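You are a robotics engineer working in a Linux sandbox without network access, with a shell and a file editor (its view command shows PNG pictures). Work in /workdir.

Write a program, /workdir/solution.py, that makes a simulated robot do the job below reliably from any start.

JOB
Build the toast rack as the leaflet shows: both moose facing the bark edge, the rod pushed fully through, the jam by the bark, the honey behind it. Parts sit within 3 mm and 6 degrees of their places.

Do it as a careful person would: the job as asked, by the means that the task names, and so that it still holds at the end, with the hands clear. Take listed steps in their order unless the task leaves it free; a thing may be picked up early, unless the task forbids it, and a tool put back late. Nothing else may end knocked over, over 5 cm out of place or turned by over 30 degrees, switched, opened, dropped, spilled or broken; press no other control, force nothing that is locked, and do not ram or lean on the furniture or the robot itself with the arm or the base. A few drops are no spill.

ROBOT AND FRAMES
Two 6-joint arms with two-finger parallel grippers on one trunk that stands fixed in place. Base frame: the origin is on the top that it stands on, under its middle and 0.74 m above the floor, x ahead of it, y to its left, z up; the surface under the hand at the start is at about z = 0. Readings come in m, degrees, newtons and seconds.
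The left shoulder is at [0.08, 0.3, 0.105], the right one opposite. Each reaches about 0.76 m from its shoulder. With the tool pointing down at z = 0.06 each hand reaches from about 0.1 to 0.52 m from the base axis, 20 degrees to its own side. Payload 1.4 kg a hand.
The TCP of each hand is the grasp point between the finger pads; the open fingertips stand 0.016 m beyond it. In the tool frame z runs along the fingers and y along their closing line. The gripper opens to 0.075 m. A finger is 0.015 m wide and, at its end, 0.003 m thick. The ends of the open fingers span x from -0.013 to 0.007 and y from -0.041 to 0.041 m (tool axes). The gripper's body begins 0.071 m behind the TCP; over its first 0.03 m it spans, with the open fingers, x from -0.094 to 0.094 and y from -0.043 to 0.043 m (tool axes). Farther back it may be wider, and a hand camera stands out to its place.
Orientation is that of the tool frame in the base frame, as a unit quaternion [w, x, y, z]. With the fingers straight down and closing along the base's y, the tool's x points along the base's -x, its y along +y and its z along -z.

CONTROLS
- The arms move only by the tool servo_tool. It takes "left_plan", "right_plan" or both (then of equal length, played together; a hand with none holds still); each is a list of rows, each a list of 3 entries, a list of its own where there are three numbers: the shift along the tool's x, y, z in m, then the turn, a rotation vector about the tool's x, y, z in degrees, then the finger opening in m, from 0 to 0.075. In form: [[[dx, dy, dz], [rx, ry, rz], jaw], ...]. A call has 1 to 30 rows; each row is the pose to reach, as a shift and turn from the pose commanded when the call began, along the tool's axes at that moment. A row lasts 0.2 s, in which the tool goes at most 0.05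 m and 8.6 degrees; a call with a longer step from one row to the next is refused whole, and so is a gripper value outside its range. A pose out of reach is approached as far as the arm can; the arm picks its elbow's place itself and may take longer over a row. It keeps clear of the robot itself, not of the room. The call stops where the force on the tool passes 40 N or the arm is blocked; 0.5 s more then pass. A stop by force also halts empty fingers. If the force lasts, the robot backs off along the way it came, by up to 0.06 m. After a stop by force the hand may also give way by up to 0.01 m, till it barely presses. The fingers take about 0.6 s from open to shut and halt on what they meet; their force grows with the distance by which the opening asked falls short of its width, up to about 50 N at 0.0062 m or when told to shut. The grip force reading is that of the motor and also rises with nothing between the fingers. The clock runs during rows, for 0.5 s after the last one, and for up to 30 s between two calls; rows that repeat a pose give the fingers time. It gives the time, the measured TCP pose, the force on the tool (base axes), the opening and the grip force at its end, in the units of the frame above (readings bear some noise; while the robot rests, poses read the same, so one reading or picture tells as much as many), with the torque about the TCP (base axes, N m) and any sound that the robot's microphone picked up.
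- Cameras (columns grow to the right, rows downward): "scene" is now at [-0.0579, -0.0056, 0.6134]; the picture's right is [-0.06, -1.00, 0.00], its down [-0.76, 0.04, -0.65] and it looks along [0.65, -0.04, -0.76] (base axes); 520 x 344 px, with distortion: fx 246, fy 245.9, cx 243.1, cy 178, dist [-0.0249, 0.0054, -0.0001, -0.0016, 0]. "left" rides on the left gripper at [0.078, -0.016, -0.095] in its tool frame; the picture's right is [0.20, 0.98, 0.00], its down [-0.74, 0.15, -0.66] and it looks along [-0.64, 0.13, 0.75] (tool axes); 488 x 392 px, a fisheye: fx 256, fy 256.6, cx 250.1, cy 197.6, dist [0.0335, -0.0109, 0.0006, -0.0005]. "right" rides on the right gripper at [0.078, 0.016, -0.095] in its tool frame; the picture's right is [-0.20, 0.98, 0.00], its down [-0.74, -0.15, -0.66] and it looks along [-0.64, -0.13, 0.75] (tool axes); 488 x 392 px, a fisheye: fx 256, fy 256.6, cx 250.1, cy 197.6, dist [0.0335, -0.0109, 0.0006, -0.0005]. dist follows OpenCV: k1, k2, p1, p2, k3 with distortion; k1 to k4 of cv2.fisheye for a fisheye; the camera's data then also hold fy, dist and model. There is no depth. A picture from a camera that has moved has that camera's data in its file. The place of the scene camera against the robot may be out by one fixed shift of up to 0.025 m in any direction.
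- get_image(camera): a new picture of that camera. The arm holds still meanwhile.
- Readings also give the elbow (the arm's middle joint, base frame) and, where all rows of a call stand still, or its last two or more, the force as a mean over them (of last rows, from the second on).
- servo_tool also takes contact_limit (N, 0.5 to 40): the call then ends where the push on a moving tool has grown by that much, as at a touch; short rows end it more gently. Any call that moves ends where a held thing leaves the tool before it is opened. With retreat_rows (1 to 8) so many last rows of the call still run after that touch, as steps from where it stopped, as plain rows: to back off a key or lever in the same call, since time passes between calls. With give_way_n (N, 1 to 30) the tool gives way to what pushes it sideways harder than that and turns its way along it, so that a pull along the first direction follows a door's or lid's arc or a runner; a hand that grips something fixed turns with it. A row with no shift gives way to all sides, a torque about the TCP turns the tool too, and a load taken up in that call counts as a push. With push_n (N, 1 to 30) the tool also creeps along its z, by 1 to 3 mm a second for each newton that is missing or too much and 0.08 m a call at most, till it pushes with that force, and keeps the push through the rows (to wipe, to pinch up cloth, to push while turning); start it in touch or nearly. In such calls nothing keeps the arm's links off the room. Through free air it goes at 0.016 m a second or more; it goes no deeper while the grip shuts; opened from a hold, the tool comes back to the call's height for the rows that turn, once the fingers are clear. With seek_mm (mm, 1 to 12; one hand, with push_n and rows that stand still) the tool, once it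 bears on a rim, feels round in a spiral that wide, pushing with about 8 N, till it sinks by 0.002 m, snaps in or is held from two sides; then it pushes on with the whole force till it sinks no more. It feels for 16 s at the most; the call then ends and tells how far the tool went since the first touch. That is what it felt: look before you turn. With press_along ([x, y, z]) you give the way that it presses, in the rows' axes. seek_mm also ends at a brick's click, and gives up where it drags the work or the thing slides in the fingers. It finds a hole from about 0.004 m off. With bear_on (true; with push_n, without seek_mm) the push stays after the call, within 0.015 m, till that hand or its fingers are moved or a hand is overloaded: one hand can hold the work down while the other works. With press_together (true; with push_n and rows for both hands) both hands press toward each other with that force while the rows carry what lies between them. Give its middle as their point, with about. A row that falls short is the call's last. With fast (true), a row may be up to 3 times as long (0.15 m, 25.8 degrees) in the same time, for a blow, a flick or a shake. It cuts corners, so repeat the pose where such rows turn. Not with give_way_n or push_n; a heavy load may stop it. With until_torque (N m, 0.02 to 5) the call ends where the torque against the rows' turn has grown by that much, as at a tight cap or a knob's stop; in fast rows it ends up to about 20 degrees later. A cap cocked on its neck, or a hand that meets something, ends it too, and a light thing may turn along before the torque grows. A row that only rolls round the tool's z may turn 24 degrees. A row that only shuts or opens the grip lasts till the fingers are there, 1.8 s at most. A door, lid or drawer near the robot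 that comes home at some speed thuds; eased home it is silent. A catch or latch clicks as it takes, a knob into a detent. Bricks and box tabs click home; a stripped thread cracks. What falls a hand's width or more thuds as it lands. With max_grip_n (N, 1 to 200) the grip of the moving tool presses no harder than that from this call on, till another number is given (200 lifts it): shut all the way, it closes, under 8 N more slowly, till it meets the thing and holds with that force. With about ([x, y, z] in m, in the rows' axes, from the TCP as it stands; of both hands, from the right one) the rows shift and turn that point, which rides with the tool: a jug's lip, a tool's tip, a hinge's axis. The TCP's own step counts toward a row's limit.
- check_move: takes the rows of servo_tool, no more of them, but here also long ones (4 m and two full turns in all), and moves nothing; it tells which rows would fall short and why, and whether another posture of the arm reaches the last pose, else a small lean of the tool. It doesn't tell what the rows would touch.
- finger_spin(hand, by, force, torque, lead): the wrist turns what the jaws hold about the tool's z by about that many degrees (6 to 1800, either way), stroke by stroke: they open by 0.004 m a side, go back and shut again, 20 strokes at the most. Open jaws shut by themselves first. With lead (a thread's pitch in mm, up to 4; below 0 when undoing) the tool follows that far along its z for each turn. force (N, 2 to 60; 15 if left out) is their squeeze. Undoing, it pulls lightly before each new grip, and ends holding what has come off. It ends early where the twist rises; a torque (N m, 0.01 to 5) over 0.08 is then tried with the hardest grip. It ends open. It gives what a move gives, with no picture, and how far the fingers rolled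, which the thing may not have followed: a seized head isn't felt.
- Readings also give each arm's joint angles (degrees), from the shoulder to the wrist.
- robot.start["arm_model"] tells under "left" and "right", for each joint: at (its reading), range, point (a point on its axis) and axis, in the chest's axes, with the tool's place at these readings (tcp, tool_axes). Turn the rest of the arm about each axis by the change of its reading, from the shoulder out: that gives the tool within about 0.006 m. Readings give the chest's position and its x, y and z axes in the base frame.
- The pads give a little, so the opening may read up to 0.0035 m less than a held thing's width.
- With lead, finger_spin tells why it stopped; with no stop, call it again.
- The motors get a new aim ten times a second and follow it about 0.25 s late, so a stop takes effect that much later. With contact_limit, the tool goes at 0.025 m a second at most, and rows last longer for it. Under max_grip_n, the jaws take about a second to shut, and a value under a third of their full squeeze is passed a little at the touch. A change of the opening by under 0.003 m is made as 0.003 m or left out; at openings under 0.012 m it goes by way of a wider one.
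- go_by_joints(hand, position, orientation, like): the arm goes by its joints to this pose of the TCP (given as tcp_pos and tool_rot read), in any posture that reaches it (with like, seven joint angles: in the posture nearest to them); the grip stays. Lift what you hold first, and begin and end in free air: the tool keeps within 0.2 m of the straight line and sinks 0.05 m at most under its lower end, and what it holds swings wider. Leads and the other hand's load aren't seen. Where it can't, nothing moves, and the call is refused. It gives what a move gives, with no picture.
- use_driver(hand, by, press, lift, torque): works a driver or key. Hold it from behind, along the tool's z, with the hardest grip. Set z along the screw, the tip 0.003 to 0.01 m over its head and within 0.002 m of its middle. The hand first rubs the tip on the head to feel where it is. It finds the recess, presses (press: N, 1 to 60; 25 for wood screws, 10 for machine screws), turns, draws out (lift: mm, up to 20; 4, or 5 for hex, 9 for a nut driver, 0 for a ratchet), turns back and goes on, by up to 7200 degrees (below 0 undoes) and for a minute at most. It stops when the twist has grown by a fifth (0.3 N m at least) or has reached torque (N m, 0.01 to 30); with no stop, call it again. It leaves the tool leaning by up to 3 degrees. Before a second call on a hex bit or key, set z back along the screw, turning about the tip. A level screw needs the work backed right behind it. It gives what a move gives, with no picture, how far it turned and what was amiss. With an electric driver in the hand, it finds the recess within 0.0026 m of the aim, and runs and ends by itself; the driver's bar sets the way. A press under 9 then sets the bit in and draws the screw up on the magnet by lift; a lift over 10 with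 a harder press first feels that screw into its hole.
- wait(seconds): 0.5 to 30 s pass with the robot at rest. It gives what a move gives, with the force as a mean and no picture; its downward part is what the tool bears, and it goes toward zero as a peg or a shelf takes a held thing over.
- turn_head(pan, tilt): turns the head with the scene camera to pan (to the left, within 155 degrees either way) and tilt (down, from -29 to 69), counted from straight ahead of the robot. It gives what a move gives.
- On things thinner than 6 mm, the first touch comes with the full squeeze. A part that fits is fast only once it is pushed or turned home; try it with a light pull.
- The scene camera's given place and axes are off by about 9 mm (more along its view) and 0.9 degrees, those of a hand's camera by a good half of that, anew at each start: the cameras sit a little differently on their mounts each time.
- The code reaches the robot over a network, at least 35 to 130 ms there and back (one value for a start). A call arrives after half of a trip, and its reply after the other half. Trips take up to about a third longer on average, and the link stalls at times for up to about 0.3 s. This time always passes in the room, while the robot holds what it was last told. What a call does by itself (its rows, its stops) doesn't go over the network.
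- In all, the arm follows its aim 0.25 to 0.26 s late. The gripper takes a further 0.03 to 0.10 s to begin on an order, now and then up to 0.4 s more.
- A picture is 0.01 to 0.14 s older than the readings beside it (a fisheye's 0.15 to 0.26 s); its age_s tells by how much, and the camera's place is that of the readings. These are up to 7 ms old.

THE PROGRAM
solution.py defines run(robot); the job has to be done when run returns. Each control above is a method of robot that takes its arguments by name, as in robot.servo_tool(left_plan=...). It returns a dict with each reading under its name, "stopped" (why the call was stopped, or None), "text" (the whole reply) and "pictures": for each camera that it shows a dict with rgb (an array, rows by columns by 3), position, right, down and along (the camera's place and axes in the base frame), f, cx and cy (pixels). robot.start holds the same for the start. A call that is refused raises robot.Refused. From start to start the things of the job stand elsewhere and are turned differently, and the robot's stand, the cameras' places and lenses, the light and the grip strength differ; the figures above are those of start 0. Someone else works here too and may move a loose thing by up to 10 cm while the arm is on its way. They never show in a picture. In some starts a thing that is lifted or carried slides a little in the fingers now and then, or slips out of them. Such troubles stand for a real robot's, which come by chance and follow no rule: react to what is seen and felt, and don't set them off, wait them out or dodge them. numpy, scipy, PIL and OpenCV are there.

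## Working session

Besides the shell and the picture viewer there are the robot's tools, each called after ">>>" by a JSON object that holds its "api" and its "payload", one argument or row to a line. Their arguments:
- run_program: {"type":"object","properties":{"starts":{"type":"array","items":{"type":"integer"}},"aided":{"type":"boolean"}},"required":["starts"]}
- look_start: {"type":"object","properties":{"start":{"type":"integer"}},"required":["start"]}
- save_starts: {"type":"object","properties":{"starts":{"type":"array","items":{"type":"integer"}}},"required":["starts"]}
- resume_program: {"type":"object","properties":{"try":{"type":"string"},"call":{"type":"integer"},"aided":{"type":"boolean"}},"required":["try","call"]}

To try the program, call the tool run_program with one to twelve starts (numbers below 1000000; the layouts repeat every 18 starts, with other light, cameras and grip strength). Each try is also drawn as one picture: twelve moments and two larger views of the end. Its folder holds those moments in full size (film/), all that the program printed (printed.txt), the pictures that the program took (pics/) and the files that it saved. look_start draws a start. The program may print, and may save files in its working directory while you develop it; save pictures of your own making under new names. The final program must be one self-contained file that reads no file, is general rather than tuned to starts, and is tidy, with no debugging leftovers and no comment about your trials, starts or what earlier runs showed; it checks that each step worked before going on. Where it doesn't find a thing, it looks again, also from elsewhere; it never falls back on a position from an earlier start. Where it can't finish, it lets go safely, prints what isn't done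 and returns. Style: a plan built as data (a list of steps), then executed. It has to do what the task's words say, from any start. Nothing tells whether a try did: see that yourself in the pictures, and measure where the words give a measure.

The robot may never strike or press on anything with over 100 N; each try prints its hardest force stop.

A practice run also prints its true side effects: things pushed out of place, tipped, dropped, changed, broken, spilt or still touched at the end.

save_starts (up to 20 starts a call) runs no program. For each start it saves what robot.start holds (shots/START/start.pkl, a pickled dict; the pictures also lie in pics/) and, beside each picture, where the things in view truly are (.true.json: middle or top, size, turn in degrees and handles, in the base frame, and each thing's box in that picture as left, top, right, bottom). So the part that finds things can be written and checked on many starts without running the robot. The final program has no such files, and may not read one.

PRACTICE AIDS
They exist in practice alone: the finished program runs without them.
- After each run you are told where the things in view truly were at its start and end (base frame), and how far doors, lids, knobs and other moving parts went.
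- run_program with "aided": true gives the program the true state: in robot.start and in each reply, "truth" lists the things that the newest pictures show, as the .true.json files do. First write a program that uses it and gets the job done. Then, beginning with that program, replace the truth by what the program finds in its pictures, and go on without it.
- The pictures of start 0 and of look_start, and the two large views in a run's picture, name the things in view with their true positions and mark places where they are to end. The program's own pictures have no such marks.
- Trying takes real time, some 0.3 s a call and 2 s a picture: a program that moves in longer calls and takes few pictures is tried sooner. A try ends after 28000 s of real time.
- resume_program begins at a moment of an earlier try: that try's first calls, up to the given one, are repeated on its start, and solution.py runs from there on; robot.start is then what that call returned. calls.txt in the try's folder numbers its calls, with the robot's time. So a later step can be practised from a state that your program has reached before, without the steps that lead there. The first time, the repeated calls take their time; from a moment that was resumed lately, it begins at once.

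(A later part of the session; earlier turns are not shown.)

```bash
cd /workdir; cat src/c_see.py src/d_belief.py
```

```text
# ---------------------------------------------------------------- pictures

def camera_pose(data):
    axes = Rotation.from_matrix(np.array([data["right"], data["down"], data["along"]]).T)
    return frame(axes.as_matrix(), np.array(data["position"]) * 1000)


def sample(image, pixels):
    """Bilinear values of an image at any array of pixels."""
    flat = pixels.reshape(-1, 2).astype(np.float32)
    grid = np.concatenate([flat, np.zeros((-len(flat) % 512, 2), np.float32)]).reshape(-1, 512, 2)
    values = cv2.remap(image, grid, None, cv2.INTER_LINEAR, borderMode=cv2.BORDER_REPLICATE)
    return values.reshape((-1,) + image.shape[2:])[:len(flat)].reshape(pixels.shape[:-1] + image.shape[2:])


class Picture:
    """One picture of a hand's fisheye camera, with the joint angles and openings of both hands at its time."""

    def __init__(self, data, hand, joints, gaps):
        self.hand, self.joints, self.gaps = hand, dict(joints), dict(gaps)
        self.focal, self.centre = np.array([data["f"], data["fy"]]), np.array([data["cx"], data["cy"]])
        self.bending = np.r_[data["dist"][::-1], 1]
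        self.rgb = cv2.GaussianBlur(data["rgb"].astype(np.float32), (0, 0), 0.6)
        self.logs = np.log(self.rgb + 6)
        rows, columns = np.indices(self.rgb.shape[:2])
        self.lens = (np.hypot(columns - self.centre[0], rows - self.centre[1]) < self.focal[0] * 1.03).astype(np.uint8)
        self.lens[:4] = self.lens[-4:] = self.lens[:, :4] = self.lens[:, -4:] = 0
        self.clear = self.lens

    def project(self, points):
        radius = np.hypot(points[..., 0], points[..., 1]) + 1e-9
        angle = np.arctan2(radius, points[..., 2])
        scale = angle * np.polyval(self.bending, np.minimum(angle, 1.4) ** 2) / radius
        return points[..., :2] * scale[..., None] * self.focal + self.centre

    def rays(self, pixels):
        plane = (pixels - self.centre) / self.focal
        radius = norm(plane, axis=-1, keepdims=True)
        angle = radius
        for _ in range(4):
            angle = radius / np.polyval(self.bending, angle ** 2)
        return np.concatenate([unit(plane) * np.sin(angle), np.cos(angle)], -1)

    def mask_hands(self, tools):
        """Marks what the hands hide; tools holds their poses in the camera's frame."""
        hidden = np.zeros_like(self.lens)
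        for hand, tool in tools.items():
            for corners in hand_parts(self.gaps[hand])[:-2 if hand == self.hand else None]:
                points = apply(tool, corners)
                if points[:, 2].max() > 5:
                    flat = (points[:, :2] / np.maximum(points[:, 2:], 5)).astype(np.float32)
                    rim = along(points[cv2.convexHull(flat, returnPoints=False)[:, 0]], 3.0)[0]
                    cv2.fillPoly(hidden, [np.round(self.project(rim)).astype(np.int32)], 1)
        self.clear = self.lens * (1 - cv2.dilate(hidden, np.ones((7, 7), np.uint8)))

    @staticmethod
    def within(mask, pixels):
        u, v = np.moveaxis(np.round(pixels).astype(int), -1, 0)
        return mask[np.clip(v, 0, mask.shape[0] - 1), np.clip(u, 0, mask.shape[1] - 1)] > 0

    def tone(self, tones, pixels, blur=0.0):
        """How strong tones are at the pixels; the last axis but one runs with tones."""
        logs = cv2.GaussianBlur(self.logs, (0, 0), blur) if blur else self.logs
        return np.einsum("...nc,nc->...n", sample(logs, pixels), TONES[tones])

    def trace(self, outline, pose):
        """Pixels of an outline and its outward normals there; pose is the thing's in the camera's frame."""
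        pixels, ahead, beside = (self.project(apply(pose, outline.points + step))
                                 for step in (0, outline.directions * 0.1, outline.outward * 0.1))
        normals = unit(ahead - pixels)[:, ::-1] * (-1, 1)
        return pixels, normals * np.sign(((beside - pixels) * normals).sum(1))[:, None]

    def outline(self, shape, pose):
        """The evenly spaced part of a shape's outline that neither the hand nor the shape itself hides."""
        eye = inv(pose)[:3, 3]
        outline = shape.outline(eye)
        pixels, normals = self.trace(outline, pose)
        keep = self.within(self.lens if isinstance(shape, Fingers) else self.clear, pixels)
        if keep.any() and not shape.convex:
            cover = np.zeros(np.multiply(self.lens.shape, 2), np.uint8)
            corners = np.round(self.project(apply(pose, shape.corners)) * 16).astype(np.int32)
            for number in np.flatnonzero(shape.front(eye)):
                cv2.fillPoly(cover, [corners[shape.faces[number]]], 1, shift=3)
            for depth, covered in ((-1.2, True), (1.2, False), (2.5, False)):
                keep &= self.within(cover, (pixels + normals * depth) * 2) == covered
        cells = np.c_[np.round(pixels / 3), np.round(normals)][keep]
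        return subset(outline, np.flatnonzero(keep)[np.unique(cells, axis=0, return_index=True)[1]])

    def edges(self, pixels, normals, tones, reach):
        """For each pixel: how far out along its normal the edge lies, less the bleed of its bright side, and whether there is one."""
        steps = np.arange(-reach - 2, reach + 2.1, 0.5)
        lines = pixels + normals * steps[:, None, None] + normals[:, ::-1] * (-1, 1) * np.array([-1, 0, 1])[:, None, None, None]
        colour, tone = sample(self.rgb, lines).mean(0), self.tone(tones, lines).mean(0)
        slope = norm(colour[5:-1] - colour[1:-5], axis=-1)
        before, here, after = slope[:-2], slope[1:-1], slope[2:]
        drop, steps = tone[1:-7] - tone[7:-1], steps[4:-4]
        merit = (here >= before) * (here > after) * (drop > 0.25) * np.sqrt(here) * np.minimum(drop, 1)
        best = np.argmax(merit * np.exp(-(steps[:, None] / reach) ** 2), 0), np.arange(len(pixels))
        refined = 0.25 * (before - after)[best] / np.minimum((before - 2 * here + after)[best], -1e-6)
        inner, outer = ((side[best].mean(-1) + 1) ** 2.2 for side in (colour[1:-7], colour[7:-1]))
        bleed = 0.45 * (outer - inner) / (outer + inner)
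        return steps[best[0]] + np.clip(refined, -0.25, 0.25) + bleed, merit[best] > 0

    def sensitivity(self, outline, pose, normals):
        """Pixels that each outline point moves along its normal for a twist of the thing."""
        steps = spread(0.01, 0.005)
        moved = self.project(apply(pose @ from_twist(np.diag(steps)), outline.points))
        return (((moved - self.project(apply(pose, outline.points))) * normals).sum(-1) / steps[:, None]).T


Fit = namedtuple("Fit", "twist information count share")


def fit_outline(picture, shape, pose, cov, visible, guess=None):
    """Fits a shape whose pose in the camera's frame is known within cov, a covariance of its twist."""
    rng = np.random.default_rng(0)
    twist, scatter, prior = np.zeros(6), cov * 2, inv(cov)
    if guess is not None:
        twist, scatter = to_twist(inv(pose) @ guess), inv(prior / 2 + np.diag(spread(4, 3) ** -2))
    for _ in range(7):
        now = pose @ from_twist(twist)
        outline = visible(picture.outline(shape, now), twist)
        if len(outline.points) < 12:
            return Fit(twist, None, 0, 0.0)
        pixels, normals = picture.trace(outline, now)
        slopes = picture.sensitivity(outline, now, normals)
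        doubt = np.sqrt(np.einsum("ni,ij,nj->n", slopes, scatter, slopes).mean())
        if doubt < 1.2:
            break
        few = rng.permutation(len(pixels))[:120]
        trials = twist + rng.normal(size=(900, 6)) @ np.linalg.cholesky(scatter).T
        moved = picture.project(apply(pose @ from_twist(trials), outline.points[few]))
        width = np.clip(doubt * 0.35, 1.5, 5)
        inner, outer = picture.tone(outline.tones[few], np.array([moved - normals[few] * width, moved + normals[few] * width]), width * 0.4)
        scores = np.clip(inner - outer, -0.5, 1).mean(1) - 0.004 * np.einsum("ni,ij,nj->n", trials, prior, trials)
        best = np.argsort(-scores)[:25]
        twist = trials[best[:6]].mean(0)
        scatter = np.cov(trials[best].T) + scatter * 0.05
    for reach in (3.5, 2.5, 2.0, 2.0):
        now = pose @ from_twist(twist)
        pixels, normals = picture.trace(outline, now)
        slopes = picture.sensitivity(outline, now, normals)
        offsets, found = picture.edges(pixels, normals, outline.tones, reach)
        step = np.zeros(6)
        for _ in range(4):
            misses = offsets - slopes @ step
            weights = found / (1 + (misses / (reach * 0.25)) ** 2) / (0.35 ** 2 * (1 + found.sum() / 25))
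            information = slopes.T @ (slopes * weights[:, None])
            step = np.linalg.solve(information + prior, slopes.T @ (weights * offsets) - prior @ twist)
        twist = twist + step
    good = found & (np.abs(misses) < 0.9)
    return Fit(twist, information, int(good.sum()), good.mean())


# ---------------------------------------------------------------- what is believed

class Thing:
    """A frame that rides on a parent, with the rows of its twist in the filter."""

    def __init__(self, parent, local, shape, rows):
        self.parent, self.local, self.shape, self.rows = parent, local, shape, rows


class Belief:
    """Kalman filter over the places of all things and the errors of both arms."""

    ERROR = np.array([[1.5, 1.5, 1.5, 2.0, 2.0, 2.5], [0.3, 0.3, 0.3, 0.5, 0.5, 0.5], [0.01, 0.6, 0.6, 0.6, 0.6, 0.01],
                      [0.15, 0.15, 0.15, 0.2, 0.2, 0.3]])

    def __init__(self, arms):
        self.arms, self.things, self.cov = arms, {}, np.zeros((0, 0))
        self.errors = {hand: np.zeros_like(self.ERROR) for hand in arms}
        self.rows = {hand: self.grow(self.ERROR.ravel()) for hand in arms}
        self.joints = {}

    def copy(self):
        twin = copy(self)
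        twin.cov, twin.joints = self.cov.copy(), dict(self.joints)
        twin.errors = {hand: errors.copy() for hand, errors in self.errors.items()}
        twin.things = {name: copy(thing) for name, thing in self.things.items()}
        return twin

    def adopt(self, twin):
        vars(self).update(vars(twin))

    def grow(self, sigma):
        size = len(self.cov)
        self.cov = np.pad(self.cov, (0, len(sigma)))
        self.cov[size:, size:] = np.diag(sigma ** 2)
        return slice(size, len(self.cov))

    def put(self, name, parent, local, sigma, shape=None, about=np.eye(4)):
        """Enters a thing, or forgets where it was and enters it anew."""
        if name not in self.things:
            self.things[name] = Thing(parent, local, shape, self.grow(sigma))
        thing = self.things[name]
        thing.parent, thing.local = parent, local
        self.cov[thing.rows], self.cov[:, thing.rows] = 0, 0
        self.loosen(name, sigma, about)

    def forget(self, name):
        for child in self.children(name):
            self.forget(child)
        self.things.pop(name, None)

    def loosen(self, name, sigma, about=np.eye(4)):
        """Adds doubt about a thing, given in the axes of a pose in its frame."""
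        rows, root = self.things[name].rows, adjoint(about) * sigma
        self.cov[rows, rows] += root @ root.T

    def note_joints(self, hand, joints):
        """Takes new joint readings; the play that was seen in the joints fades as they move."""
        travel = np.abs(joints - self.joints.get(hand, joints))
        kept = np.exp(-travel.mean() / 30 - travel / 40 - 0.08 * np.minimum(travel / 0.3, 1))
        rows = np.arange(len(self.cov))[self.rows[hand]][-6:]
        self.errors[hand][-1] *= kept
        self.cov[rows] *= kept[:, None]
        self.cov[:, rows] *= kept
        self.cov[rows, rows] += (1 - kept ** 2) * self.ERROR[-1] ** 2
        self.joints[hand] = joints

    def joint_error(self, hand, joints):
        return (self.arms[hand].error_terms(joints) * self.errors[hand][:-1]).sum(-2) + self.errors[hand][-1]

    def true_joints(self, hand):
        return self.joints[hand] + self.joint_error(hand, self.joints[hand])

    def locate(self, name):
        """The pose of a frame, and its twist in base axes for each row of the filter."""
        if name is None:
            return np.eye(4), np.zeros((6, len(self.cov)))
        if name in self.arms:
            arm, joints = self.arms[name], self.true_joints(name)
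            terms = np.r_[arm.error_terms(self.joints[name]), np.ones((1, 6))]
            slopes = np.zeros((6, len(self.cov)))
            slopes[:, self.rows[name]] = (arm.jacobian(joints)[:, None] * terms).reshape(6, -1)
            return arm.pose(joints), slopes
        thing = self.things[name]
        pose, slopes = self.locate(thing.parent)
        pose = pose @ thing.local
        slopes[:, thing.rows] += adjoint(pose)
        return pose, slopes

    def pose(self, name):
        if name in self.things:
            return self.pose(self.things[name].parent) @ self.things[name].local
        return self.arms[name].pose(self.true_joints(name)) if name else np.eye(4)

    def middle(self, name):
        return apply(self.pose(name), [self.things[name].shape.middle])[0]

    def children(self, name):
        return [child for child, thing in self.things.items() if thing.parent == name]

    def relative(self, name, other):
        """The pose of a frame in another, and its twist in its own axes for each row of the filter."""
        (pose, slopes), (base, base_slopes) = self.locate(name), self.locate(other)
        return inv(base) @ pose, adjoint(inv(pose)) @ (slopes - base_slopes)

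    def correct(self, slopes, cov, twist, information):
        """Takes in a fit: the twist found under the prior cov, and the information that it adds."""
        gain = self.cov @ slopes.T
        change = gain @ np.linalg.solve(cov, twist)
        self.cov = self.cov - gain @ np.linalg.solve(np.eye(6) + information @ cov, information) @ gain.T
        self.cov = (self.cov + self.cov.T) / 2
        for hand, rows in self.rows.items():
            self.errors[hand] += change[rows].reshape(self.ERROR.shape)
        for thing in self.things.values():
            thing.local = thing.local @ from_twist(change[thing.rows])

    def solids(self, but=()):
        """Names, shapes and inverse poses of the things that take up room."""
        return [(name, thing.shape, inv(self.pose(name))) for name, thing in self.things.items()
                if isinstance(thing.shape, Solid) and name not in but]

    def camera(self, picture):
        """Goes back to the moment of a picture and gives the pose of its camera."""
        for hand, joints in picture.joints.items():
            self.note_joints(hand, joints)
        camera = self.pose(picture.hand + " camera")
        picture.mask_hands({hand: inv(camera) @ self.pose(hand) for hand in self.arms})
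        return camera

    def sight(self, eye, rays, tones, but=()):
        """For each ray: how far it goes before it meets a thing, and whether any thing on it has one of the tones."""
        depths, alike = np.full(len(rays), 2000.0), np.zeros(len(rays), bool)
        for _, shape, back in self.solids(but):
            start, ways = apply(back, [eye])[0], rays @ back[:3, :3].T
            nearest = ways @ (shape.middle - start)
            near = np.flatnonzero(norm(start + ways * nearest[:, None] - shape.middle, axis=1) < shape.radius + 3)
            steps = nearest[near, None] + np.arange(-shape.radius, shape.radius, 4.0)
            hits = (steps > 0) & (shape.distance(start + ways[near, None] * steps[..., None]) < (0 if PALE in shape.tones else 2))
            depths[near] = np.minimum(depths[near], np.where(hits, steps, 2000).min(1))
            alike[near] |= hits.any(1) & bool(shape.tones & tones - {PALE})
        return depths, alike

    def unhidden(self, name, eye):
        """A filter for a thing's outline: drops what lies behind other things or before things of its own tone."""
        def visible(outline, twist):
            ways = apply(self.pose(name) @ from_twist(twist), outline.points) - eye
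            depths, alike = self.sight(eye, unit(ways), self.things[name].shape.tones, but=[name])
            return subset(outline, (depths > norm(ways, axis=1) + 1) & ~alike)
        return visible

    def observe(self, picture, name, least=0.5, guess=None):
        """Fits a thing, or the hand's own fingers, and gives the share of the outline found, or 0 if it is not believed."""
        camera = self.camera(picture)
        pose, slopes = self.relative(name, picture.hand + " camera")
        cov = slopes @ self.cov @ slopes.T + np.diag(spread(0.1, 0.05) ** 2)
        if name in self.arms:
            fit = fit_outline(picture, Fingers(picture.gaps[name]), pose, cov, lambda outline, _: outline)
        else:
            fit = fit_outline(picture, self.things[name].shape, pose, cov, self.unhidden(name, camera[:3, 3]),
                              None if guess is None else inv(camera) @ guess)
        if fit.count < 15 or fit.share < least or fit.twist @ np.linalg.solve(cov, fit.twist) > 50:
            return 0.0
        self.correct(slopes, cov, fit.twist, fit.information)
        return fit.share
```

```bash
cd /workdir; cat src/e_find.py src/f_move.py
```

```text
# ---------------------------------------------------------------- searching

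GRID = 3.0


def sweep(belief, pictures, parts, attitudes, centre, extent):
    """Tries a group of shapes in each attitude all over a patch of the table; gives the best pose of each, best first."""
    margin = max(norm(apply(local, shape.corners), axis=1).max() for shape, local in parts) + 2 * GRID
    rim, half = int(margin / GRID), (np.broadcast_to(extent, 2) / GRID).astype(int)
    xs, ys = (centre[k] + GRID * np.arange(-half[k] - rim, half[k] + rim + 1) for k in (0, 1))
    floor = np.stack(np.meshgrid(xs, ys, [0.0], indexing="ij"), -1)[:, :, 0]
    scores = np.zeros((len(attitudes), *(2 * half + 1)), np.float32)
    rng = np.random.default_rng(0)
    for picture in pictures:
        camera = belief.camera(picture)
        back, eye = inv(camera), camera[:3, 3] - (*centre[:2], 0)
        ground, layers = apply(back, floor).astype(np.float32), {}
        logs = np.where(picture.clear[..., None], cv2.GaussianBlur(picture.logs, (0, 0), 0.8), np.nan)
        maps = [logs @ mix for mix in TONES]

        def window(tone, cell):
            if (tone, cell[2]) not in layers:
                layers[tone, cell[2]] = sample(maps[tone], picture.project(ground + np.float32(back[:3, 2] * cell[2] * GRID)))
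            return layers[tone, cell[2]][rim + cell[0]:, rim + cell[1]:][:scores.shape[1], :scores.shape[2]]

        for score, attitude in zip(scores, attitudes):
            for shape, local in parts:
                pose = attitude @ local
                outline = shape.outline(apply(inv(pose), [eye])[0])
                outline = subset(outline, rng.permutation(len(outline.points))[:max(35, 120 // len(parts))])
                inner, outer = (np.round(apply(pose, outline.points + outline.outward * depth) / GRID).astype(int)
                                for depth in (-GRID, GRID))
                for tone, a, b in zip(outline.tones, inner, outer):
                    score += np.fmin(np.fmax(window(tone, a) - window(tone, b), 0), 1) / len(inner) / len(parts)
    found = []
    for score, attitude in zip(scores, attitudes):
        i, j = np.unravel_index(score.argmax(), score.shape)
        found.append((score[i, j], shift(xs[rim + i], ys[rim + j]) @ attitude))
    return sorted(found, key=lambda entry: -entry[0])


def likeness(belief, picture, shape):
    """At half size: how like a shape's colour the picture is where no known thing explains that, and how far known things are."""
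    camera = belief.camera(picture)
    logs, clear = picture.logs[::2, ::2], picture.clear[::2, ::2] > 0
    rays = picture.rays(np.stack(np.indices(clear.shape)[::-1], -1) * 2.0) @ camera[:3, :3].T
    depths, alike = (column.reshape(clear.shape) for column in belief.sight(camera[:3, 3], rays.reshape(-1, 3), {shape.colour}))
    ground = camera[:3, 3] - rays * camera[2, 3] / np.minimum(rays[..., 2:], -1e-3)
    table = clear & (depths > 1000) & (np.abs(ground[..., 0] - 310) < 220) & (np.abs(ground[..., 1] - camera[1, 3]) < 450)
    tones = (logs - np.median(logs[table if table.sum() > 300 else clear], 0)) @ TONES.T
    like = tones[..., shape.colour] - (1.2 if isinstance(shape, Jar) else 0.75)
    if shape.colour != GREEN:
        like = np.minimum(like, 0.6 - tones[..., GREEN])
    return np.clip(like / 0.4, -1, 1).astype(np.float32) * (clear & ~alike), depths.astype(np.float32)


def coloured_spots(belief, pictures, shape):
    """Places on the table where a shape's colour shows, the largest first."""
    spots = []
    for picture in pictures:
        like, camera = likeness(belief, picture, shape)[0], belief.camera(picture)
        _, _, stats, middles = cv2.connectedComponentsWithStats((cv2.blur(like, (2, 2)) > 0.2).astype(np.uint8))
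        for area, middle in zip(stats[1:, cv2.CC_STAT_AREA] * 4, middles[1:] * 2):
            ray = camera[:3, :3] @ picture.rays(middle)
            length = (25 - camera[2, 3]) / min(ray[2], -0.01)
            if 0 < length < 650:
                spots.append((area * (length / picture.focal[0]) ** 2, camera[:3, 3] + ray * length))
    places = []
    for area, place in sorted(spots, key=lambda spot: -spot[0]):
        if area > 40 and 80 < place[0] < 560 and all(norm(place - other) > 35 for other in places):
            places.append(place)
    return places


def jar_guesses(belief, pictures, shape, near):
    """Likely places of a jar that stands, leans or lies near a point, each with its doubt and a bonus."""
    standing = [shift(z=24.5 + z) for z in (0, 10, BLOCK_HEIGHT - WELL_DEPTH, BLOCK_HEIGHT)]
    leaning = [shift(z=z) @ turn("z", yaw) @ turn("x", 18) for yaw in range(0, 360, 30) for z in (30, 50)]
    lying = [shift(z=21.5 + z) @ turn("z", yaw) @ turn("x", 90) for yaw in range(0, 360, 15) for z in (0, 10, 30)]
    for attitudes, degrees, bonus in ((standing, (1, 1), 0.04), (leaning, (5, 5), 0), (lying, (1.5, 6), 0)):
        for _, guess in sweep(belief, pictures, [(shape, np.eye(4))], attitudes, near, 45)[:2]:
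            yield Place(None, guess), spread(2.5, (*degrees, 0.1)), bonus


def lid_contrast(belief, pictures, name):
    """How much more like a lid the believed top of a jar looks than its foot."""
    seam, pose, contrasts = JARS[name].seam, belief.pose(name), []
    bands = np.array([np.insert(RING * 21, 2, z, 1) for z in (20.5, -20.5)])
    for picture in pictures:
        camera = belief.camera(picture)
        ways, pixels = apply(pose, bands) - camera[:3, 3], picture.project(apply(inv(camera) @ pose, bands))
        depths = belief.sight(camera[:3, 3], unit(ways).reshape(-1, 3), set(), but=[name])[0].reshape(2, -1)
        facing = ((unit(ways) @ pose[:3, :2]) * RING).sum(-1) < -0.3
        shown = (facing & (depths > norm(ways, axis=-1)) & picture.within(picture.clear, pixels)).all(0)
        lid, foot = picture.tone(seam.tones[:len(RING)], pixels)
        contrasts += list((foot - lid)[shown] * seam.outward[0, 2])
    return np.median(contrasts or [0])


def cover_search(belief, pictures, shape, near):
    """Poses of a panel or the rod near a point that cover its colour best and cut through nothing, with their scores."""
    rng, flat = np.random.default_rng(0), isinstance(shape, Prism)
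    core = np.mgrid[-39:40:6, :1, -11:120:6].reshape(3, -1).T if flat else np.outer(np.arange(3, ROD_LENGTH, 4), (0, 0, 1))
    core = core[shape.distance(core) < -1]
    centre = core.mean(0)
    cells = np.moveaxis(np.mgrid[-200:200:4, -200:200:4, -20:160:4], 0, -1) + near * (1, 1, 0)
    room = np.min([cells[..., 2], *(other.distance(apply(back, cells)) for _, other, back in belief.solids())], 0)
    scenes = [(picture, belief.camera(picture), *likeness(belief, picture, shape)) for picture in pictures]

    def score(poses, blur):
        points = apply(poses, core - centre)
        index = np.clip(np.round((points - cells[0, 0, 0]) / 4).astype(int), 0, np.subtract(room.shape, 1))
        total = np.clip((room[tuple(np.moveaxis(index, -1, 0))] + 1) / 6, -1, 0).mean(1)
        for picture, camera, like, depths in scenes:
            ways = apply(inv(camera), points).astype(np.float32)
            pixels = picture.project(ways) / 2
            gain = sample(cv2.GaussianBlur(np.maximum(like, 0.4 * like), (0, 0), blur), pixels) * (sample(depths, pixels) > norm(ways, axis=-1) - 4)
            facing = np.abs((unit(poses[:, :3, 3] - camera[:3, 3]) * poses[:, :3, 1 if flat else 2]).sum(1))
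            total += gain.mean(1) * (0.85 * facing + 0.15 if flat else np.sqrt(1 - facing ** 2)) / len(scenes)
        return total

    poses = frame(Rotation.random(6000, rng).as_matrix(), near * (1, 1, 0) + rng.uniform((-50, -50, 0), (50, 50, 80), (6000, 3)))
    scores = score(poses, 5.0)
    for step, count in zip(np.geomspace(1, 0.06, 28), np.linspace(60, 15, 28).astype(int)):
        twists = rng.normal(size=(count, 30, 6)) * spread(12, 22) * step * (np.arange(30) > 0)[:, None]
        trials = poses[np.argsort(-scores)[:count], None] @ from_twist(twists.reshape(-1, 6)).reshape(count, 30, 4, 4)
        scores = score(trials.reshape(-1, 4, 4), max(4 * step, 0.6)).reshape(count, -1)
        poses, scores = trials[np.arange(count), scores.argmax(1)], scores.max(1)
    found = []
    for k in np.argsort(-scores):
        points = apply(poses[k], core - centre)
        if all(norm(points[:, None] - other, axis=-1).min(1).max() > 8 for _, _, other in found):
            found.append((scores[k], poses[k] @ shift(*-centre), points))
    return [entry[:2] for entry in found[:4]]


def flat_guesses(belief, pictures, shape, near):
    """Likely places of a panel or the rod near a point, loose or in a hole, each with its doubt and a bonus."""
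    found = cover_search(belief, pictures, shape, near)
    if shape is ROD:
        found += [(score, pose @ shift(z=ROD_LENGTH) @ turn("x", 180)) for score, pose in found]
        holes = [rod_at(depth) for depth in range(20, 175, 8)]
    else:
        holes = [Place(parent, hole @ turn("z", flip)) for flip in (0, 180)
                 for parent, row in (("block", SLOTS), *((board, SEATS) for board in PACKING)) for hole in row]
    for score, pose in found:
        yield Place(None, pose), spread(2.5, (3, 3, 0.1 if shape is ROD else 3)), (score - found[0][0]) / 2
    for hole in holes:
        middle = apply(belief.pose(hole.parent) @ hole.local, [shape.middle])
        if norm(middle - apply(found[0][1], [shape.middle])) < (40 if shape is ROD else 15):
            yield hole, spread((0.7, 0.7, 4 if shape is ROD else 1), (1, 1, 0.5)), 0.04

# ---------------------------------------------------------------- moving

def hand_balls(hand, gap):
    """Centres and radii of balls that stand for a hand; the fingers are points on their surface."""
    elbow, knee, tip, pad, heel, far = FINGER
    lines = [[FINGER_ROOT[1], elbow, knee, tip, (-9, 2.6, 15), (-26, 7.4, -12), (-50, 24.5, -53), FINGER_ROOT[3]],
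             [FINGER_ROOT[0], (7, 1, -12), pad, heel, far, FINGER_ROOT[2]],
             [(-1, 2.6, 15), (-4, 7.4, -12), (-12, 24.5, -53)], [(-15, 7.4, -12), (-31, 24.5, -53)]]
    finger = np.concatenate([along(line, 7.0, closed=False)[0] for line in lines] + [[tip, pad, heel]]) + (0, gap / 2, 0)
    balls = [(*point * (1, side, 1), 0) for point in finger for side in (1, -1)]
    balls += [(x, y, -85, 19) for x in (-7, -31, -55, -79) for y in (-36, -12, 12, 36)]
    balls += [(-44, 0, z, 32) for z in (-120, -145, -170)]
    side = 1 if hand == "right" else -1
    balls += [(96, 19 * side, -116, 25)] + [(x, 0.15 * (x + 44) * side, -127, 9) for x in (0, 20, 40, 60)]
    return np.array(balls)


def arm_balls(arm, joints):
    """Balls for the forearm and wrist, and balls for the upper arm and its foot."""
    links = arm.links(joints)
    foot, shoulder, elbow, wrist, knuckle = (link[..., :3, 3] for link in links[:5])

    def chain(a, b, count, radius):
        centres = np.moveaxis(np.linspace(a, b, count), 0, -2)
        return np.concatenate([centres, np.full(centres.shape[:-1] + (1,), radius)], -1)
    return (np.concatenate([chain(elbow, wrist, 8, 38), chain(wrist, knuckle, 3, 42)], -2),
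            np.concatenate([chain(foot, shoulder, 4, 48), chain(shoulder, elbow, 8, 38)], -2))


def other_hand(hand):
    return HANDS[1 - HANDS.index(hand)]


def coarse(balls):
    """All true balls, but only some of the points."""
    radii = balls[..., 3].reshape(-1, balls.shape[-2])[0]
    return balls[..., (radii > 0) | (np.arange(len(radii)) % 9 == 0), :]


def gap_between(balls, others):
    lengths = norm(balls[..., :, None, :3] - others[..., None, :, :3], axis=-1)
    return (lengths - balls[..., :, None, 3] - others[..., None, :, 3]).min((-1, -2))


class Motion:
    """Moves the hands to true poses, around what is believed to stand on the table."""

    HEAD_POST = np.array([(-20 - z / 15, 0, z, 45) for z in range(0, 600, 40)])

    def __init__(self, robot):
        self.robot = robot
        self.arms = {hand: Arm(robot.start, hand) for hand in HANDS}
        self.belief = Belief(self.arms)
        self.asked = {hand: OPEN for hand in HANDS}
        self.held = {hand: None for hand in HANDS}
        self.parked = {hand: False for hand in HANDS}
        self.gap, self.mount, self.last_seen, self.stroke = {}, {}, {}, []
        self.missing, self.fence = {"block", *PACKING, *JARS}, np.inf
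        self.rng = np.random.default_rng(0)
        self.read(robot.start)
        for hand in HANDS:
            self.mount[hand] = inv(self.arms[hand].pose(self.belief.joints[hand])) @ camera_pose(robot.start["pictures"][hand])
            self.belief.put(hand + " camera", hand, self.mount[hand], spread((3.5, 3.5, 6), 0.4))

    @property
    def floor(self):
        """The height that the hands stay above while the places of some things are not known."""
        return max((90.0 if name in PARTS else 170.0 for name in self.missing), default=0.0)

    def lose(self, name):
        self.missing.add(name)
        self.last_seen[name] = self.belief.middle(name)
        self.belief.forget(name)

    def read(self, reply):
        self.reply, self.joints, self.moved = reply, {}, True
        for hand in HANDS:
            pose = frame(Rotation.from_quat(np.roll(reply[hand + "_tool_rot"], -1)).as_matrix(),
                         np.array(reply[hand + "_tcp_pos"]) * 1000)
            self.joints[hand], self.gap[hand] = self.arms[hand].joints(pose), reply[hand + "_finger_gap"] * 1000
        self.present()
        for hand, name in self.held.items():
            if name and self.gap[hand] < 2.5:
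                self.held[hand] = None
                if self.belief.things[name].parent == hand:
                    self.lose(name)
                raise Trouble(f"the {name} slipped out of the {hand} hand")

    def present(self):
        """Brings the belief back to the newest readings."""
        for hand in HANDS:
            self.belief.note_joints(hand, self.joints[hand])

    def picture(self, hand):
        data = self.robot.get_image(camera=hand)["pictures"][hand]
        self.joints[hand] = self.arms[hand].joints(camera_pose(data) @ inv(self.mount[hand]))
        self.present()
        return Picture(data, hand, self.joints, self.gap)

    def leeway(self, hand, joints):
        """Degrees that the motors have left at true joint angles."""
        return self.arms[hand].leeway(joints - self.belief.joint_error(hand, joints))

    def clearance(self, hand, joints, gap=None, but=(), stances=None, floor=0.0, berth=10.0):
        """Least distance of arm, hand and load from all else at each of the joint angles; stances are the other arm's."""
        arm, held, other = self.arms[hand], self.held[hand], other_hand(hand)
        local = hand_balls(hand, self.gap[hand] if gap is None else gap)
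        if held and held not in but:
            load = self.belief.things[held]
            local = np.r_[local, np.insert(apply(load.local, load.shape.cloud), 3, 0, 1)]
        centres = apply(arm.pose(joints), local[:, :3])
        tool = np.concatenate([centres, np.broadcast_to(local[:, 3:], centres.shape[:-1] + (1,))], -1)
        fore, upper = arm_balls(arm, joints)
        balls = np.concatenate([tool, fore], -2)
        room = np.minimum(balls[..., 2] - floor, (self.fence + balls[..., 2] * 0.6 - balls[..., 0]) * 0.85) - balls[..., 3]
        for _, shape, back in self.belief.solids(but=[held, *but]):
            points = apply(back, balls[..., :3])
            near = (np.abs(points - shape.middle) - np.ptp(shape.corners, axis=0) / 2).max(-1) < balls[..., 3] + 30
            room[near] = np.minimum(room[near], shape.distance(points[near]) - balls[near, 3])
        fixed, theirs = self.HEAD_POST, coarse(hand_balls(other, self.gap[other]))
        for stance in [self.belief.true_joints(other), *self.stroke] if stances is None else stances:
            placed = np.c_[apply(self.arms[other].pose(stance), theirs[:, :3]), theirs[:, 3]]
            fixed = np.concatenate([placed, *arm_balls(self.arms[other], stance), fixed])
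        return np.minimum.reduce([room.min(-1), gap_between(coarse(balls), fixed) - berth, gap_between(coarse(tool), upper) + 5,
                                  np.full(len(room), 30.0)])

    def travelled(self, hand, joints):
        """Millimetres that the hand sweeps from each of the joint angles to the next."""
        return norm(np.diff(apply(self.arms[hand].pose(joints), [(0, 0, 60), (100, 0, -120), (-90, 0, -90)]), axis=0), axis=-1).max(-1)

    def route(self, hand, goal, berth):
        """Joint angles from here to the goal that keep clear of everything, and the berth more of the other arm; or None."""
        arm, ends = self.arms[hand], np.array([self.belief.true_joints(hand), goal])
        places, rooms = arm.pose(ends)[:, :3, 3], {floor: self.clearance(hand, ends, floor=floor, berth=berth) for floor in (0.0, self.floor)}

        def clear(joints):
            away = norm(arm.pose(joints)[:, None, :3, 3] - places, axis=-1)
            return np.all([self.clearance(hand, joints, floor=floor, berth=berth) >= np.minimum((room + 0.25 * away).min(1), 16) - 1.5
                           for floor, room in rooms.items()], 0)

        def leg(a, b):
            return np.linspace(a, b, int(self.travelled(hand, np.linspace(a, b, 5)).sum() / 9) + 2)

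        if clear(leg(*ends)).all():
            return leg(*ends)
        for width in (1.0, 1.5, 2.0):
            nodes = [ends[0] + (ends[1] - ends[0]) * self.rng.random((150, 1))
                     + width * self.rng.normal((0, -10, -3, -12, 0, 0), (8, 9, 10, 14, 12, 15), (150, 6))]
            for pose in arm.pose(ends):
                sideways = self.rng.normal(0, 45, (50, 3)) + (0, 0, 45)
                sideways -= np.outer(sideways @ pose[:3, 1], pose[:3, 1])
                nodes.append(arm.joints(frame(origin=sideways) @ pose @ turn("y", self.rng.normal(0, 10 * width, 50))))
            nodes = np.concatenate(nodes)
            nodes = nodes[self.leeway(hand, nodes) > 2]
            nodes = np.r_[ends, nodes[clear(nodes)]]
            costs = norm((nodes[:, None] - nodes) * (1.5, 1.5, 1.2, 0.8, 0.6, 0.4), axis=-1) ** 1.3 + 25
            legs = {}
            while len(legs) < 120:
                _, before = dijkstra(costs, indices=1, return_predecessors=True)
                order = [0]
                while order[-1] > 1 or len(order) == 1:
                    order.append(before[order[-1]])
                if order[-1] < 0:
                    break
                for pair in zip(order, order[1:]):
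                    if pair not in legs:
                        legs[pair] = leg(*nodes[list(pair)])
                        if not clear(legs[pair]).all():
                            costs[pair] = costs[pair[::-1]] = np.inf
                            break
                else:
                    return np.concatenate([ends[:1]] + [legs[pair][1:] for pair in zip(order, order[1:])])
        return None

    def follow(self, hand, joints, **options):
        """Plays true joint angles, one to a row; tells whether all of them were played."""
        arm, self.parked[hand] = self.arms[hand], False
        read = joints - self.belief.joint_error(hand, joints - self.belief.joint_error(hand, joints))
        poses, last = arm.pose(read), arm.pose(self.joints[hand])
        for first in range(0, len(poses), 30):
            twists = to_twist(inv(last) @ poses[first:first + 30])
            rows = [[list(twist[:3] / 1000), list(np.degrees(twist[3:])), self.asked[hand] / 1000] for twist in twists]
            self.read(self.robot.servo_tool(**{hand + "_plan": rows}, **options))
            last = poses[first:first + 30][-1]
            if self.reply["stopped"] or any("out of reach" in key for key in self.reply):
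                return False
        return True

    def paced(self, hand, joints, speeds):
        """Spreads rows along a path for the given speeds in millimetres a second, easing in and out."""
        lengths = self.travelled(hand, joints)
        turns = np.degrees(norm(to_twist(inv(self.arms[hand].pose(joints[:-1])) @ self.arms[hand].pose(joints[1:]))[:, 3:], axis=1))
        clock = np.r_[0, np.cumsum(np.maximum(lengths / (0.2 * speeds), turns / 7) + 1e-6)]
        count = int(clock[-1]) + 1
        ticks = np.r_[0.4, np.arange(1, count), count - 0.3, count] * clock[-1] / count
        return np.stack([np.interp(ticks, clock, column) for column in joints.T], -1)

    def slide(self, hand, *goals, speed=60.0, **options):
        """Goes straight from pose to pose."""
        arm, poses = self.arms[hand], [self.belief.pose(hand)]
        for goal in goals:
            start, twist = poses[-1], to_twist(inv(poses[-1]) @ goal)
            poses += list(start @ from_twist(np.linspace(0, 1, int(norm(twist / spread(8, 4))) + 2)[1:, None] * twist))
        joints = arm.joints(np.array(poses))
        if np.isnan(joints).any():
            raise NoWay(f"the {hand} arm cannot reach that far")
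        return self.follow(hand, self.paced(hand, joints, speed), **options)

    def travel(self, hand, goal, gap=None):
        """Goes to a pose by a clear route, slowly where things are near; the fingers narrow before it or widen after it."""
        target = self.arms[hand].joints(goal)
        if gap is not None and gap < self.asked[hand]:
            self.set_gap(hand, gap)
        for berth in (20, 40, 60):
            joints = self.route(hand, target, berth) if self.leeway(hand, target) > 0 else None
            if joints is None:
                break
            speeds = np.clip(self.clearance(hand, joints[1:]) * 7, 50, 150 if self.held[hand] else 210)
            if self.follow(hand, self.paced(hand, joints, speeds)):
                if gap is not None and gap > self.asked[hand]:
                    self.set_gap(hand, gap)
                return
            if self.reply["stopped"]:
                raise Trouble(f"the {hand} hand met something on its way")
        raise NoWay(f"the {hand} hand found no clear way")

    def seek(self, hand, way, width):
        """Presses along a direction and feels round until what is held sinks in."""
        still = [[[0, 0, 0], [0, 0, 0], self.asked[hand] / 1000]] * 2
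        press_along = list(way @ self.belief.pose(hand)[:3, :3])
        self.read(self.robot.servo_tool(**{hand + "_plan": still}, push_n=6, seek_mm=width, press_along=press_along))

    def set_gap(self, hand, gap, **options):
        self.asked[hand] = gap
        self.read(self.robot.servo_tool(**{hand + "_plan": [[[0, 0, 0], [0, 0, 0], gap / 1000]] * 2}, **options))
```

```bash
cd /workdir; cat src/g_look.py
```

```text
# ---------------------------------------------------------------- looking

def yaw_of(pose):
    return np.degrees(np.arctan2(pose[1, 0], pose[0, 0]))


class Looker(Motion):
    """Chooses viewpoints and takes pictures."""

    def __init__(self, robot):
        super().__init__(robot)
        self.album = deque(maxlen=20)

    def rest(self):
        """Lets the arms settle after a move."""
        if self.moved:
            self.read(self.robot.wait(seconds=0.5))
            self.moved = False

    def snap(self, hand, *names, least=0.5):
        """Takes a picture from where the hand is; gives those of the named things that fit in it."""
        self.rest()
        if not self.missing:
            self.album.clear()
        self.album.append(self.picture(hand))
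        return [name for name in names if self.belief.observe(self.album[-1], name, least)]

    def landmarks(self):
        """The block and what stands in its holes or in those of a board."""
        return [name for name, thing in self.belief.things.items() if name not in self.missing
                and (name == "block" or thing.parent in ("block", *PACKING) and thing.shape is not ROD)]

    def look(self, hand, *names):
        """Refreshes the places of the named things and of all that stands near; gives those of the named that were seen."""
        eye = self.belief.pose(hand + " camera")[:3, 3]
        near = [name for name in self.landmarks() if name not in names and norm(self.belief.pose(name)[:3, 3] - eye) < 300]
        seen = self.snap(hand, *names)
        for name in near:
            self.belief.observe(self.album[-1], name, 0.75)
        return seen

    def view(self, hand, target, distance=(170, 380), slant=(10, 55), heading=(-180, 180), unlike=()):
        """Takes the camera to where it sees a point in the free part of its picture, unlike the given pictures."""
        arm, count = self.arms[hand], 5000
        self.make_way(hand)
        mount = self.belief.things[hand + " camera"].local
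        draw = lambda limits: self.rng.uniform(*limits, count)
        headings, lengths = draw(heading), draw(distance)
        sights = shift(*target) @ turn("z", headings) @ turn("y", -draw(slant)) @ turn("z", draw((-40, 40))) @ DOWN
        cameras = sights @ shift(z=-lengths) @ turn("z", 90) @ turn("x", -draw((12, 28))) @ turn("y", draw((-15, 15)))
        tools = cameras @ inv(mount)
        joints = arm.joints(tools)
        usable = (arm.leeway(joints) > 7) & (np.minimum(tools[:, 2, 3], cameras[:, 2, 3] - 20) > self.floor + 37)
        costs = lengths / 100 + norm(joints - self.belief.true_joints(hand), axis=1) / 150
        for picture in unlike:
            if picture.hand == hand:
                apart = norm(cameras[:, :3, 3] - (arm.pose(picture.joints[hand]) @ mount)[:3, 3], axis=1)
                costs += 3 * np.exp(-apart / 70) + 3 * np.exp(-norm(joints - picture.joints[hand], axis=1) / 35)
        order = np.array([k for k in np.argsort(costs) if usable[k]], int)
        groups = (order[k:k + 40] for k in range(0, len(order), 40))
        roomy = (k for group in groups for k in group[self.clearance(hand, joints[group], floor=self.floor) > 20][:2])
        for k in islice(roomy, 4):
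            with suppress(NoWay):
                self.travel(hand, arm.pose(joints[k]))
                return True
        return False

    def views(self, hand, target, count, pictures=None, **limits):
        """Goes to one new view of a place after another; what is taken at each is added to the pictures."""
        pictures = [] if pictures is None else pictures
        for _ in range(count):
            if self.view(hand, target, unlike=pictures, **limits):
                yield
                pictures.append(self.album[-1])

    def close_views(self, target, count, **limits):
        """Pictures of a place from several sides, each tied to the block and the panels that it shows."""
        hand, pictures = self.free_hand(target), []
        for _ in self.views(hand, target, count, pictures, **limits):
            self.snap(hand, *self.landmarks(), least=0.75)
        return pictures

    def free_hand(self, point):
        return min(HANDS, key=lambda hand: (bool(self.held[hand]), norm(self.arms[hand].base - point)))

    def rise(self, hand):
        """Lifts a hand straight up above all that may stand on the table."""
        pose = self.belief.pose(hand)
        swing = turn("z", -self.joints[hand][0])
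        for lean in (20, 25, 30, 35, 40):
            goal = frame((swing @ turn("y", -lean) @ inv(swing) @ pose)[:3, :3], (*pose[:2, 3], 215))
            if self.leeway(hand, self.arms[hand].joints(goal)) > 6:
                break
        self.slide(hand, goal, speed=150)

    def stand_by(self, hand):
        """Takes a hand to its own side, high above the parts."""
        side = 1 if hand == "left" else -1
        self.travel(hand, shift(*self.arms[hand].base) @ turn("z", 18 * side) @ shift(230, 0, 235) @ turn("y", -25) @ DOWN)
        self.parked[hand] = True

    def make_way(self, hand):
        """Takes the other hand out of the way unless it holds something."""
        other = other_hand(hand)
        if not self.parked[other] and not self.held[other]:
            self.stand_by(other)


# ---------------------------------------------------------------- finding

class Finder(Looker):
    """Finds the things of the job, at first and again whenever one is not where it was."""

    def __init__(self, robot):
        super().__init__(robot)
        self.calibrated, self.surveyed = set(), set()

    def pose_at(self, place):
        return self.belief.pose(place.parent) @ place.local

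    def offset(self, name, place):
        """The twist from a place to a thing."""
        return to_twist(inv(self.pose_at(place)) @ self.belief.pose(name))

    def prepare(self):
        """Learns how the cameras sit, and the errors of each arm from its views of the block."""
        for hand in HANDS:
            if hand not in self.calibrated:
                self.rise(hand)
        for hand in HANDS:
            if hand not in self.calibrated:
                self.calibrate_camera(hand)
                self.calibrated.add(hand)
        for hand in HANDS:
            if hand not in self.surveyed:
                self.find_block(hand, moved=False)
                self.surveyed.add(hand)
                self.missing.discard("block")

    def find_parts(self):
        for name in ("block", *PACKING, *PARTS):
            if name in PARTS and np.isinf(self.fence):
                self.find_leaflet()
            if name in self.missing:
                self.locate(name)

    def locate(self, name):
        """Makes sure of a thing and tells whether it was where believed; if not, finds it and what it stood on anew."""
        self.missing.add(name)
        there = name in self.belief.things and self.confirm(name)
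        if not there:
            parent = name in self.belief.things and self.belief.things[name].parent
            if not parent or self.locate(parent) or not self.confirm(name):
                if name == "block":
                    self.find_block(self.free_hand(self.belief.middle(name)), moved=True)
                elif name in PACKING:
                    self.find_board(name)
                else:
                    self.find_loose(name)
        self.missing.discard(name)
        return there

    def confirm(self, name):
        """Tells whether a thing, or for a board anything on it, shows where it is believed to be."""
        target = self.belief.middle(name)
        hand, names = self.free_hand(target), [name, *self.belief.children(name) * (name in PACKING)]
        return any(self.snap(hand, *names, least=0.65) for _ in self.views(hand, target, 3))

    def calibrate_camera(self, hand):
        """Learns how the camera sits on the hand from the fingers, seen against the wall."""
        fits = 0
        for lean, gap in ((55, OPEN), (55, 30), (40, OPEN), (65, 50), (25, OPEN)):
            self.asked[hand] = gap
            self.travel(hand, shift(*self.arms[hand].base) @ shift(300, 0, 290) @ turn("y", -lean - 15) @ DOWN)
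            fits += len(self.snap(hand, hand, least=0.7))
            if fits == 2:
                return
        raise Trouble(f"the {hand} camera does not see its fingers")

    def find_block(self, hand, moved):
        """Finds the block with one hand and fits it in several views; unless it has moved, any shift is the arm's error."""
        belief, side, pictures = self.belief, 1 if hand == "left" else -1, []
        for attempt, y in enumerate((100, 0, 200, -120, 50, 150)):
            known = "block" in belief.things
            centre = belief.pose("block")[:3, 3] if known else np.array([310, y * side, BLOCK_HEIGHT])
            if not self.view(hand, centre, distance=(260, 400), unlike=pictures):
                continue
            self.snap(hand)
            pictures.append(self.album[-1])
            anew = moved or not known or attempt > 1
            yaws = np.arange(-45, 46, 3) if attempt < 4 else np.arange(-180, 180, 3)
            if known and not anew:
                yaws = yaw_of(belief.pose("block")) + np.arange(-12, 13, 3)
            attitudes = [shift(z=BLOCK_HEIGHT + rise) @ turn("z", yaw) for yaw in yaws for rise in (-18, -9, 0, 9, 18)]
            for _, guess in sweep(belief, pictures[-1:], [(BLOCK, np.eye(4))], attitudes, centre, (130, 210) if anew else 75)[:5]:
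                trial = belief.copy()
                if anew:
                    trial.put("block", None, shift(z=BLOCK_HEIGHT - guess[2, 3]) @ guess, spread((60, 60, 0.3), (0.1, 0.1, 20)), BLOCK)
                if trial.observe(pictures[-1], "block", 0.7, guess):
                    belief.adopt(trial)
                    for _ in self.views(hand, belief.pose("block")[:3, 3], 4, pictures, distance=(200, 400), slant=(5, 55)):
                        self.snap(hand, "block", least=0.65)
                    return
        raise Trouble(f"the {hand} camera did not find the block")

    def find_board(self, name):
        """Finds a parts board by what stands on it; the moose board usually lies to the left of the block."""
        belief, side, packing = self.belief, 1 if name == "moose board" else -1, PACKING[name]
        if name in belief.things:
            packing = {part: (PARTS[part], belief.things[part].local) for part in belief.children(name)}
        parts = list(packing.values()) or [(BOARD, np.eye(4))]
        for offset in (280, 330, 220, -280):
            centre = belief.pose("block")[:3, 3] + (30, offset * side, 10)
            hand, pictures = self.free_hand(centre), []
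            for _ in self.views(hand, centre, 3, pictures, distance=(250, 360), slant=(35, 62), heading=(-45, 45)):
                self.snap(hand, "block", least=0.65)
            attitudes = [turn("z", yaw) for yaw in np.arange(-30, 31, 2.5)]
            for _, guess in sweep(belief, pictures, parts, attitudes, centre - (40, 0, 0), (110, 120))[:2]:
                trial = belief.copy()
                trial.put(name, None, guess, spread((5, 5, 0.3), (0.1, 0.1, 2.5)), BOARD)
                for part, (shape, local) in packing.items():
                    trial.put(part, name, local, spread(2, 1) if shape is ROD else spread((0.4, 0.4, 0.3), (0.7, 0.2, 0.6)), shape)
                seen = {part for picture in pictures for part in packing or [name] if trial.observe(picture, part)}
                if len(seen) >= max(len(packing) - 1, 1):
                    belief.adopt(trial)
                    self.present()
                    self.missing |= packing.keys() - seen
                    return
        raise Trouble(f"the {name} was not found")

    def find_leaflet(self):
        """Finds the leaflet in the pictures at hand; if it is not in them, the hands stay short of the boards' far edge."""
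        belief, pictures = self.belief, list(self.album)[-12::2]
        self.fence = belief.pose("moose board")[0, 3] + 150
        attitudes = [turn("z", yaw) for yaw in np.arange(-10, 11, 2.5)]
        for _, guess in sweep(belief, pictures, [(LEAFLET, np.eye(4))], attitudes, belief.pose("block")[:3, 3] + (190, -25, 0), 90)[:2]:
            trial = belief.copy()
            trial.put("leaflet", None, guess, spread((6, 6, 0.5), (0.1, 0.3, 2.5)), LEAFLET)
            if sum(trial.observe(picture, "leaflet", 0.4) > 0 for picture in pictures) > 1:
                belief.put("leaflet", None, trial.pose("leaflet"), spread(2, 0.5), LEAFLET)
                self.fence = belief.pose("leaflet")[0, 3] + 60
                break
        self.present()

    def find_loose(self, name):
        """Looks for a part by its colour: in the pictures at hand, where it was last seen, and all over the table."""
        if name in self.belief.things:
            self.lose(name)
        near = [self.last_seen[name] * (1, 1, 0)] * 2 if name in self.last_seen else [None]
        tried = []
        for place in near + [(x, y, 0) for y in (350, 150, 550, -50, -250, -450) for x in (230, 430)]:
            pictures = self.album if place is None else self.close_views(place, 2, distance=(250, 420))
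            for spot in coloured_spots(self.belief, pictures, PARTS[name])[:4]:
                if all(norm(spot - other) > 30 for other in tried):
                    tried.append(spot)
                    if self.fit_loose(name, self.close_views(spot, 3), spot):
                        return
        raise Trouble(f"the {name} was not found")

    def fit_loose(self, name, pictures, near):
        """Fits a part near a place, whichever way it lies."""
        shape, best = PARTS[name], (0.5, None)
        for place, sigma, bonus in (jar_guesses if name in JARS else flat_guesses)(self.belief, pictures, shape, near):
            trial = self.belief.copy()
            trial.put(name, *place, sigma, shape)
            shares = sorted(trial.observe(picture, name, 0.4) for picture in pictures)[-3:]
            if len(shares) > 1 and shares[-2]:
                best = max(best, (np.mean(shares) + bonus, trial), key=lambda entry: entry[0])
        if best[1]:
            self.belief.adopt(best[1])
            if name in JARS and lid_contrast(self.belief, pictures, name) < -0.1:
                self.belief.things[name].local = self.belief.things[name].local @ turn("x", 180)
        self.present()
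        return bool(best[1])
```

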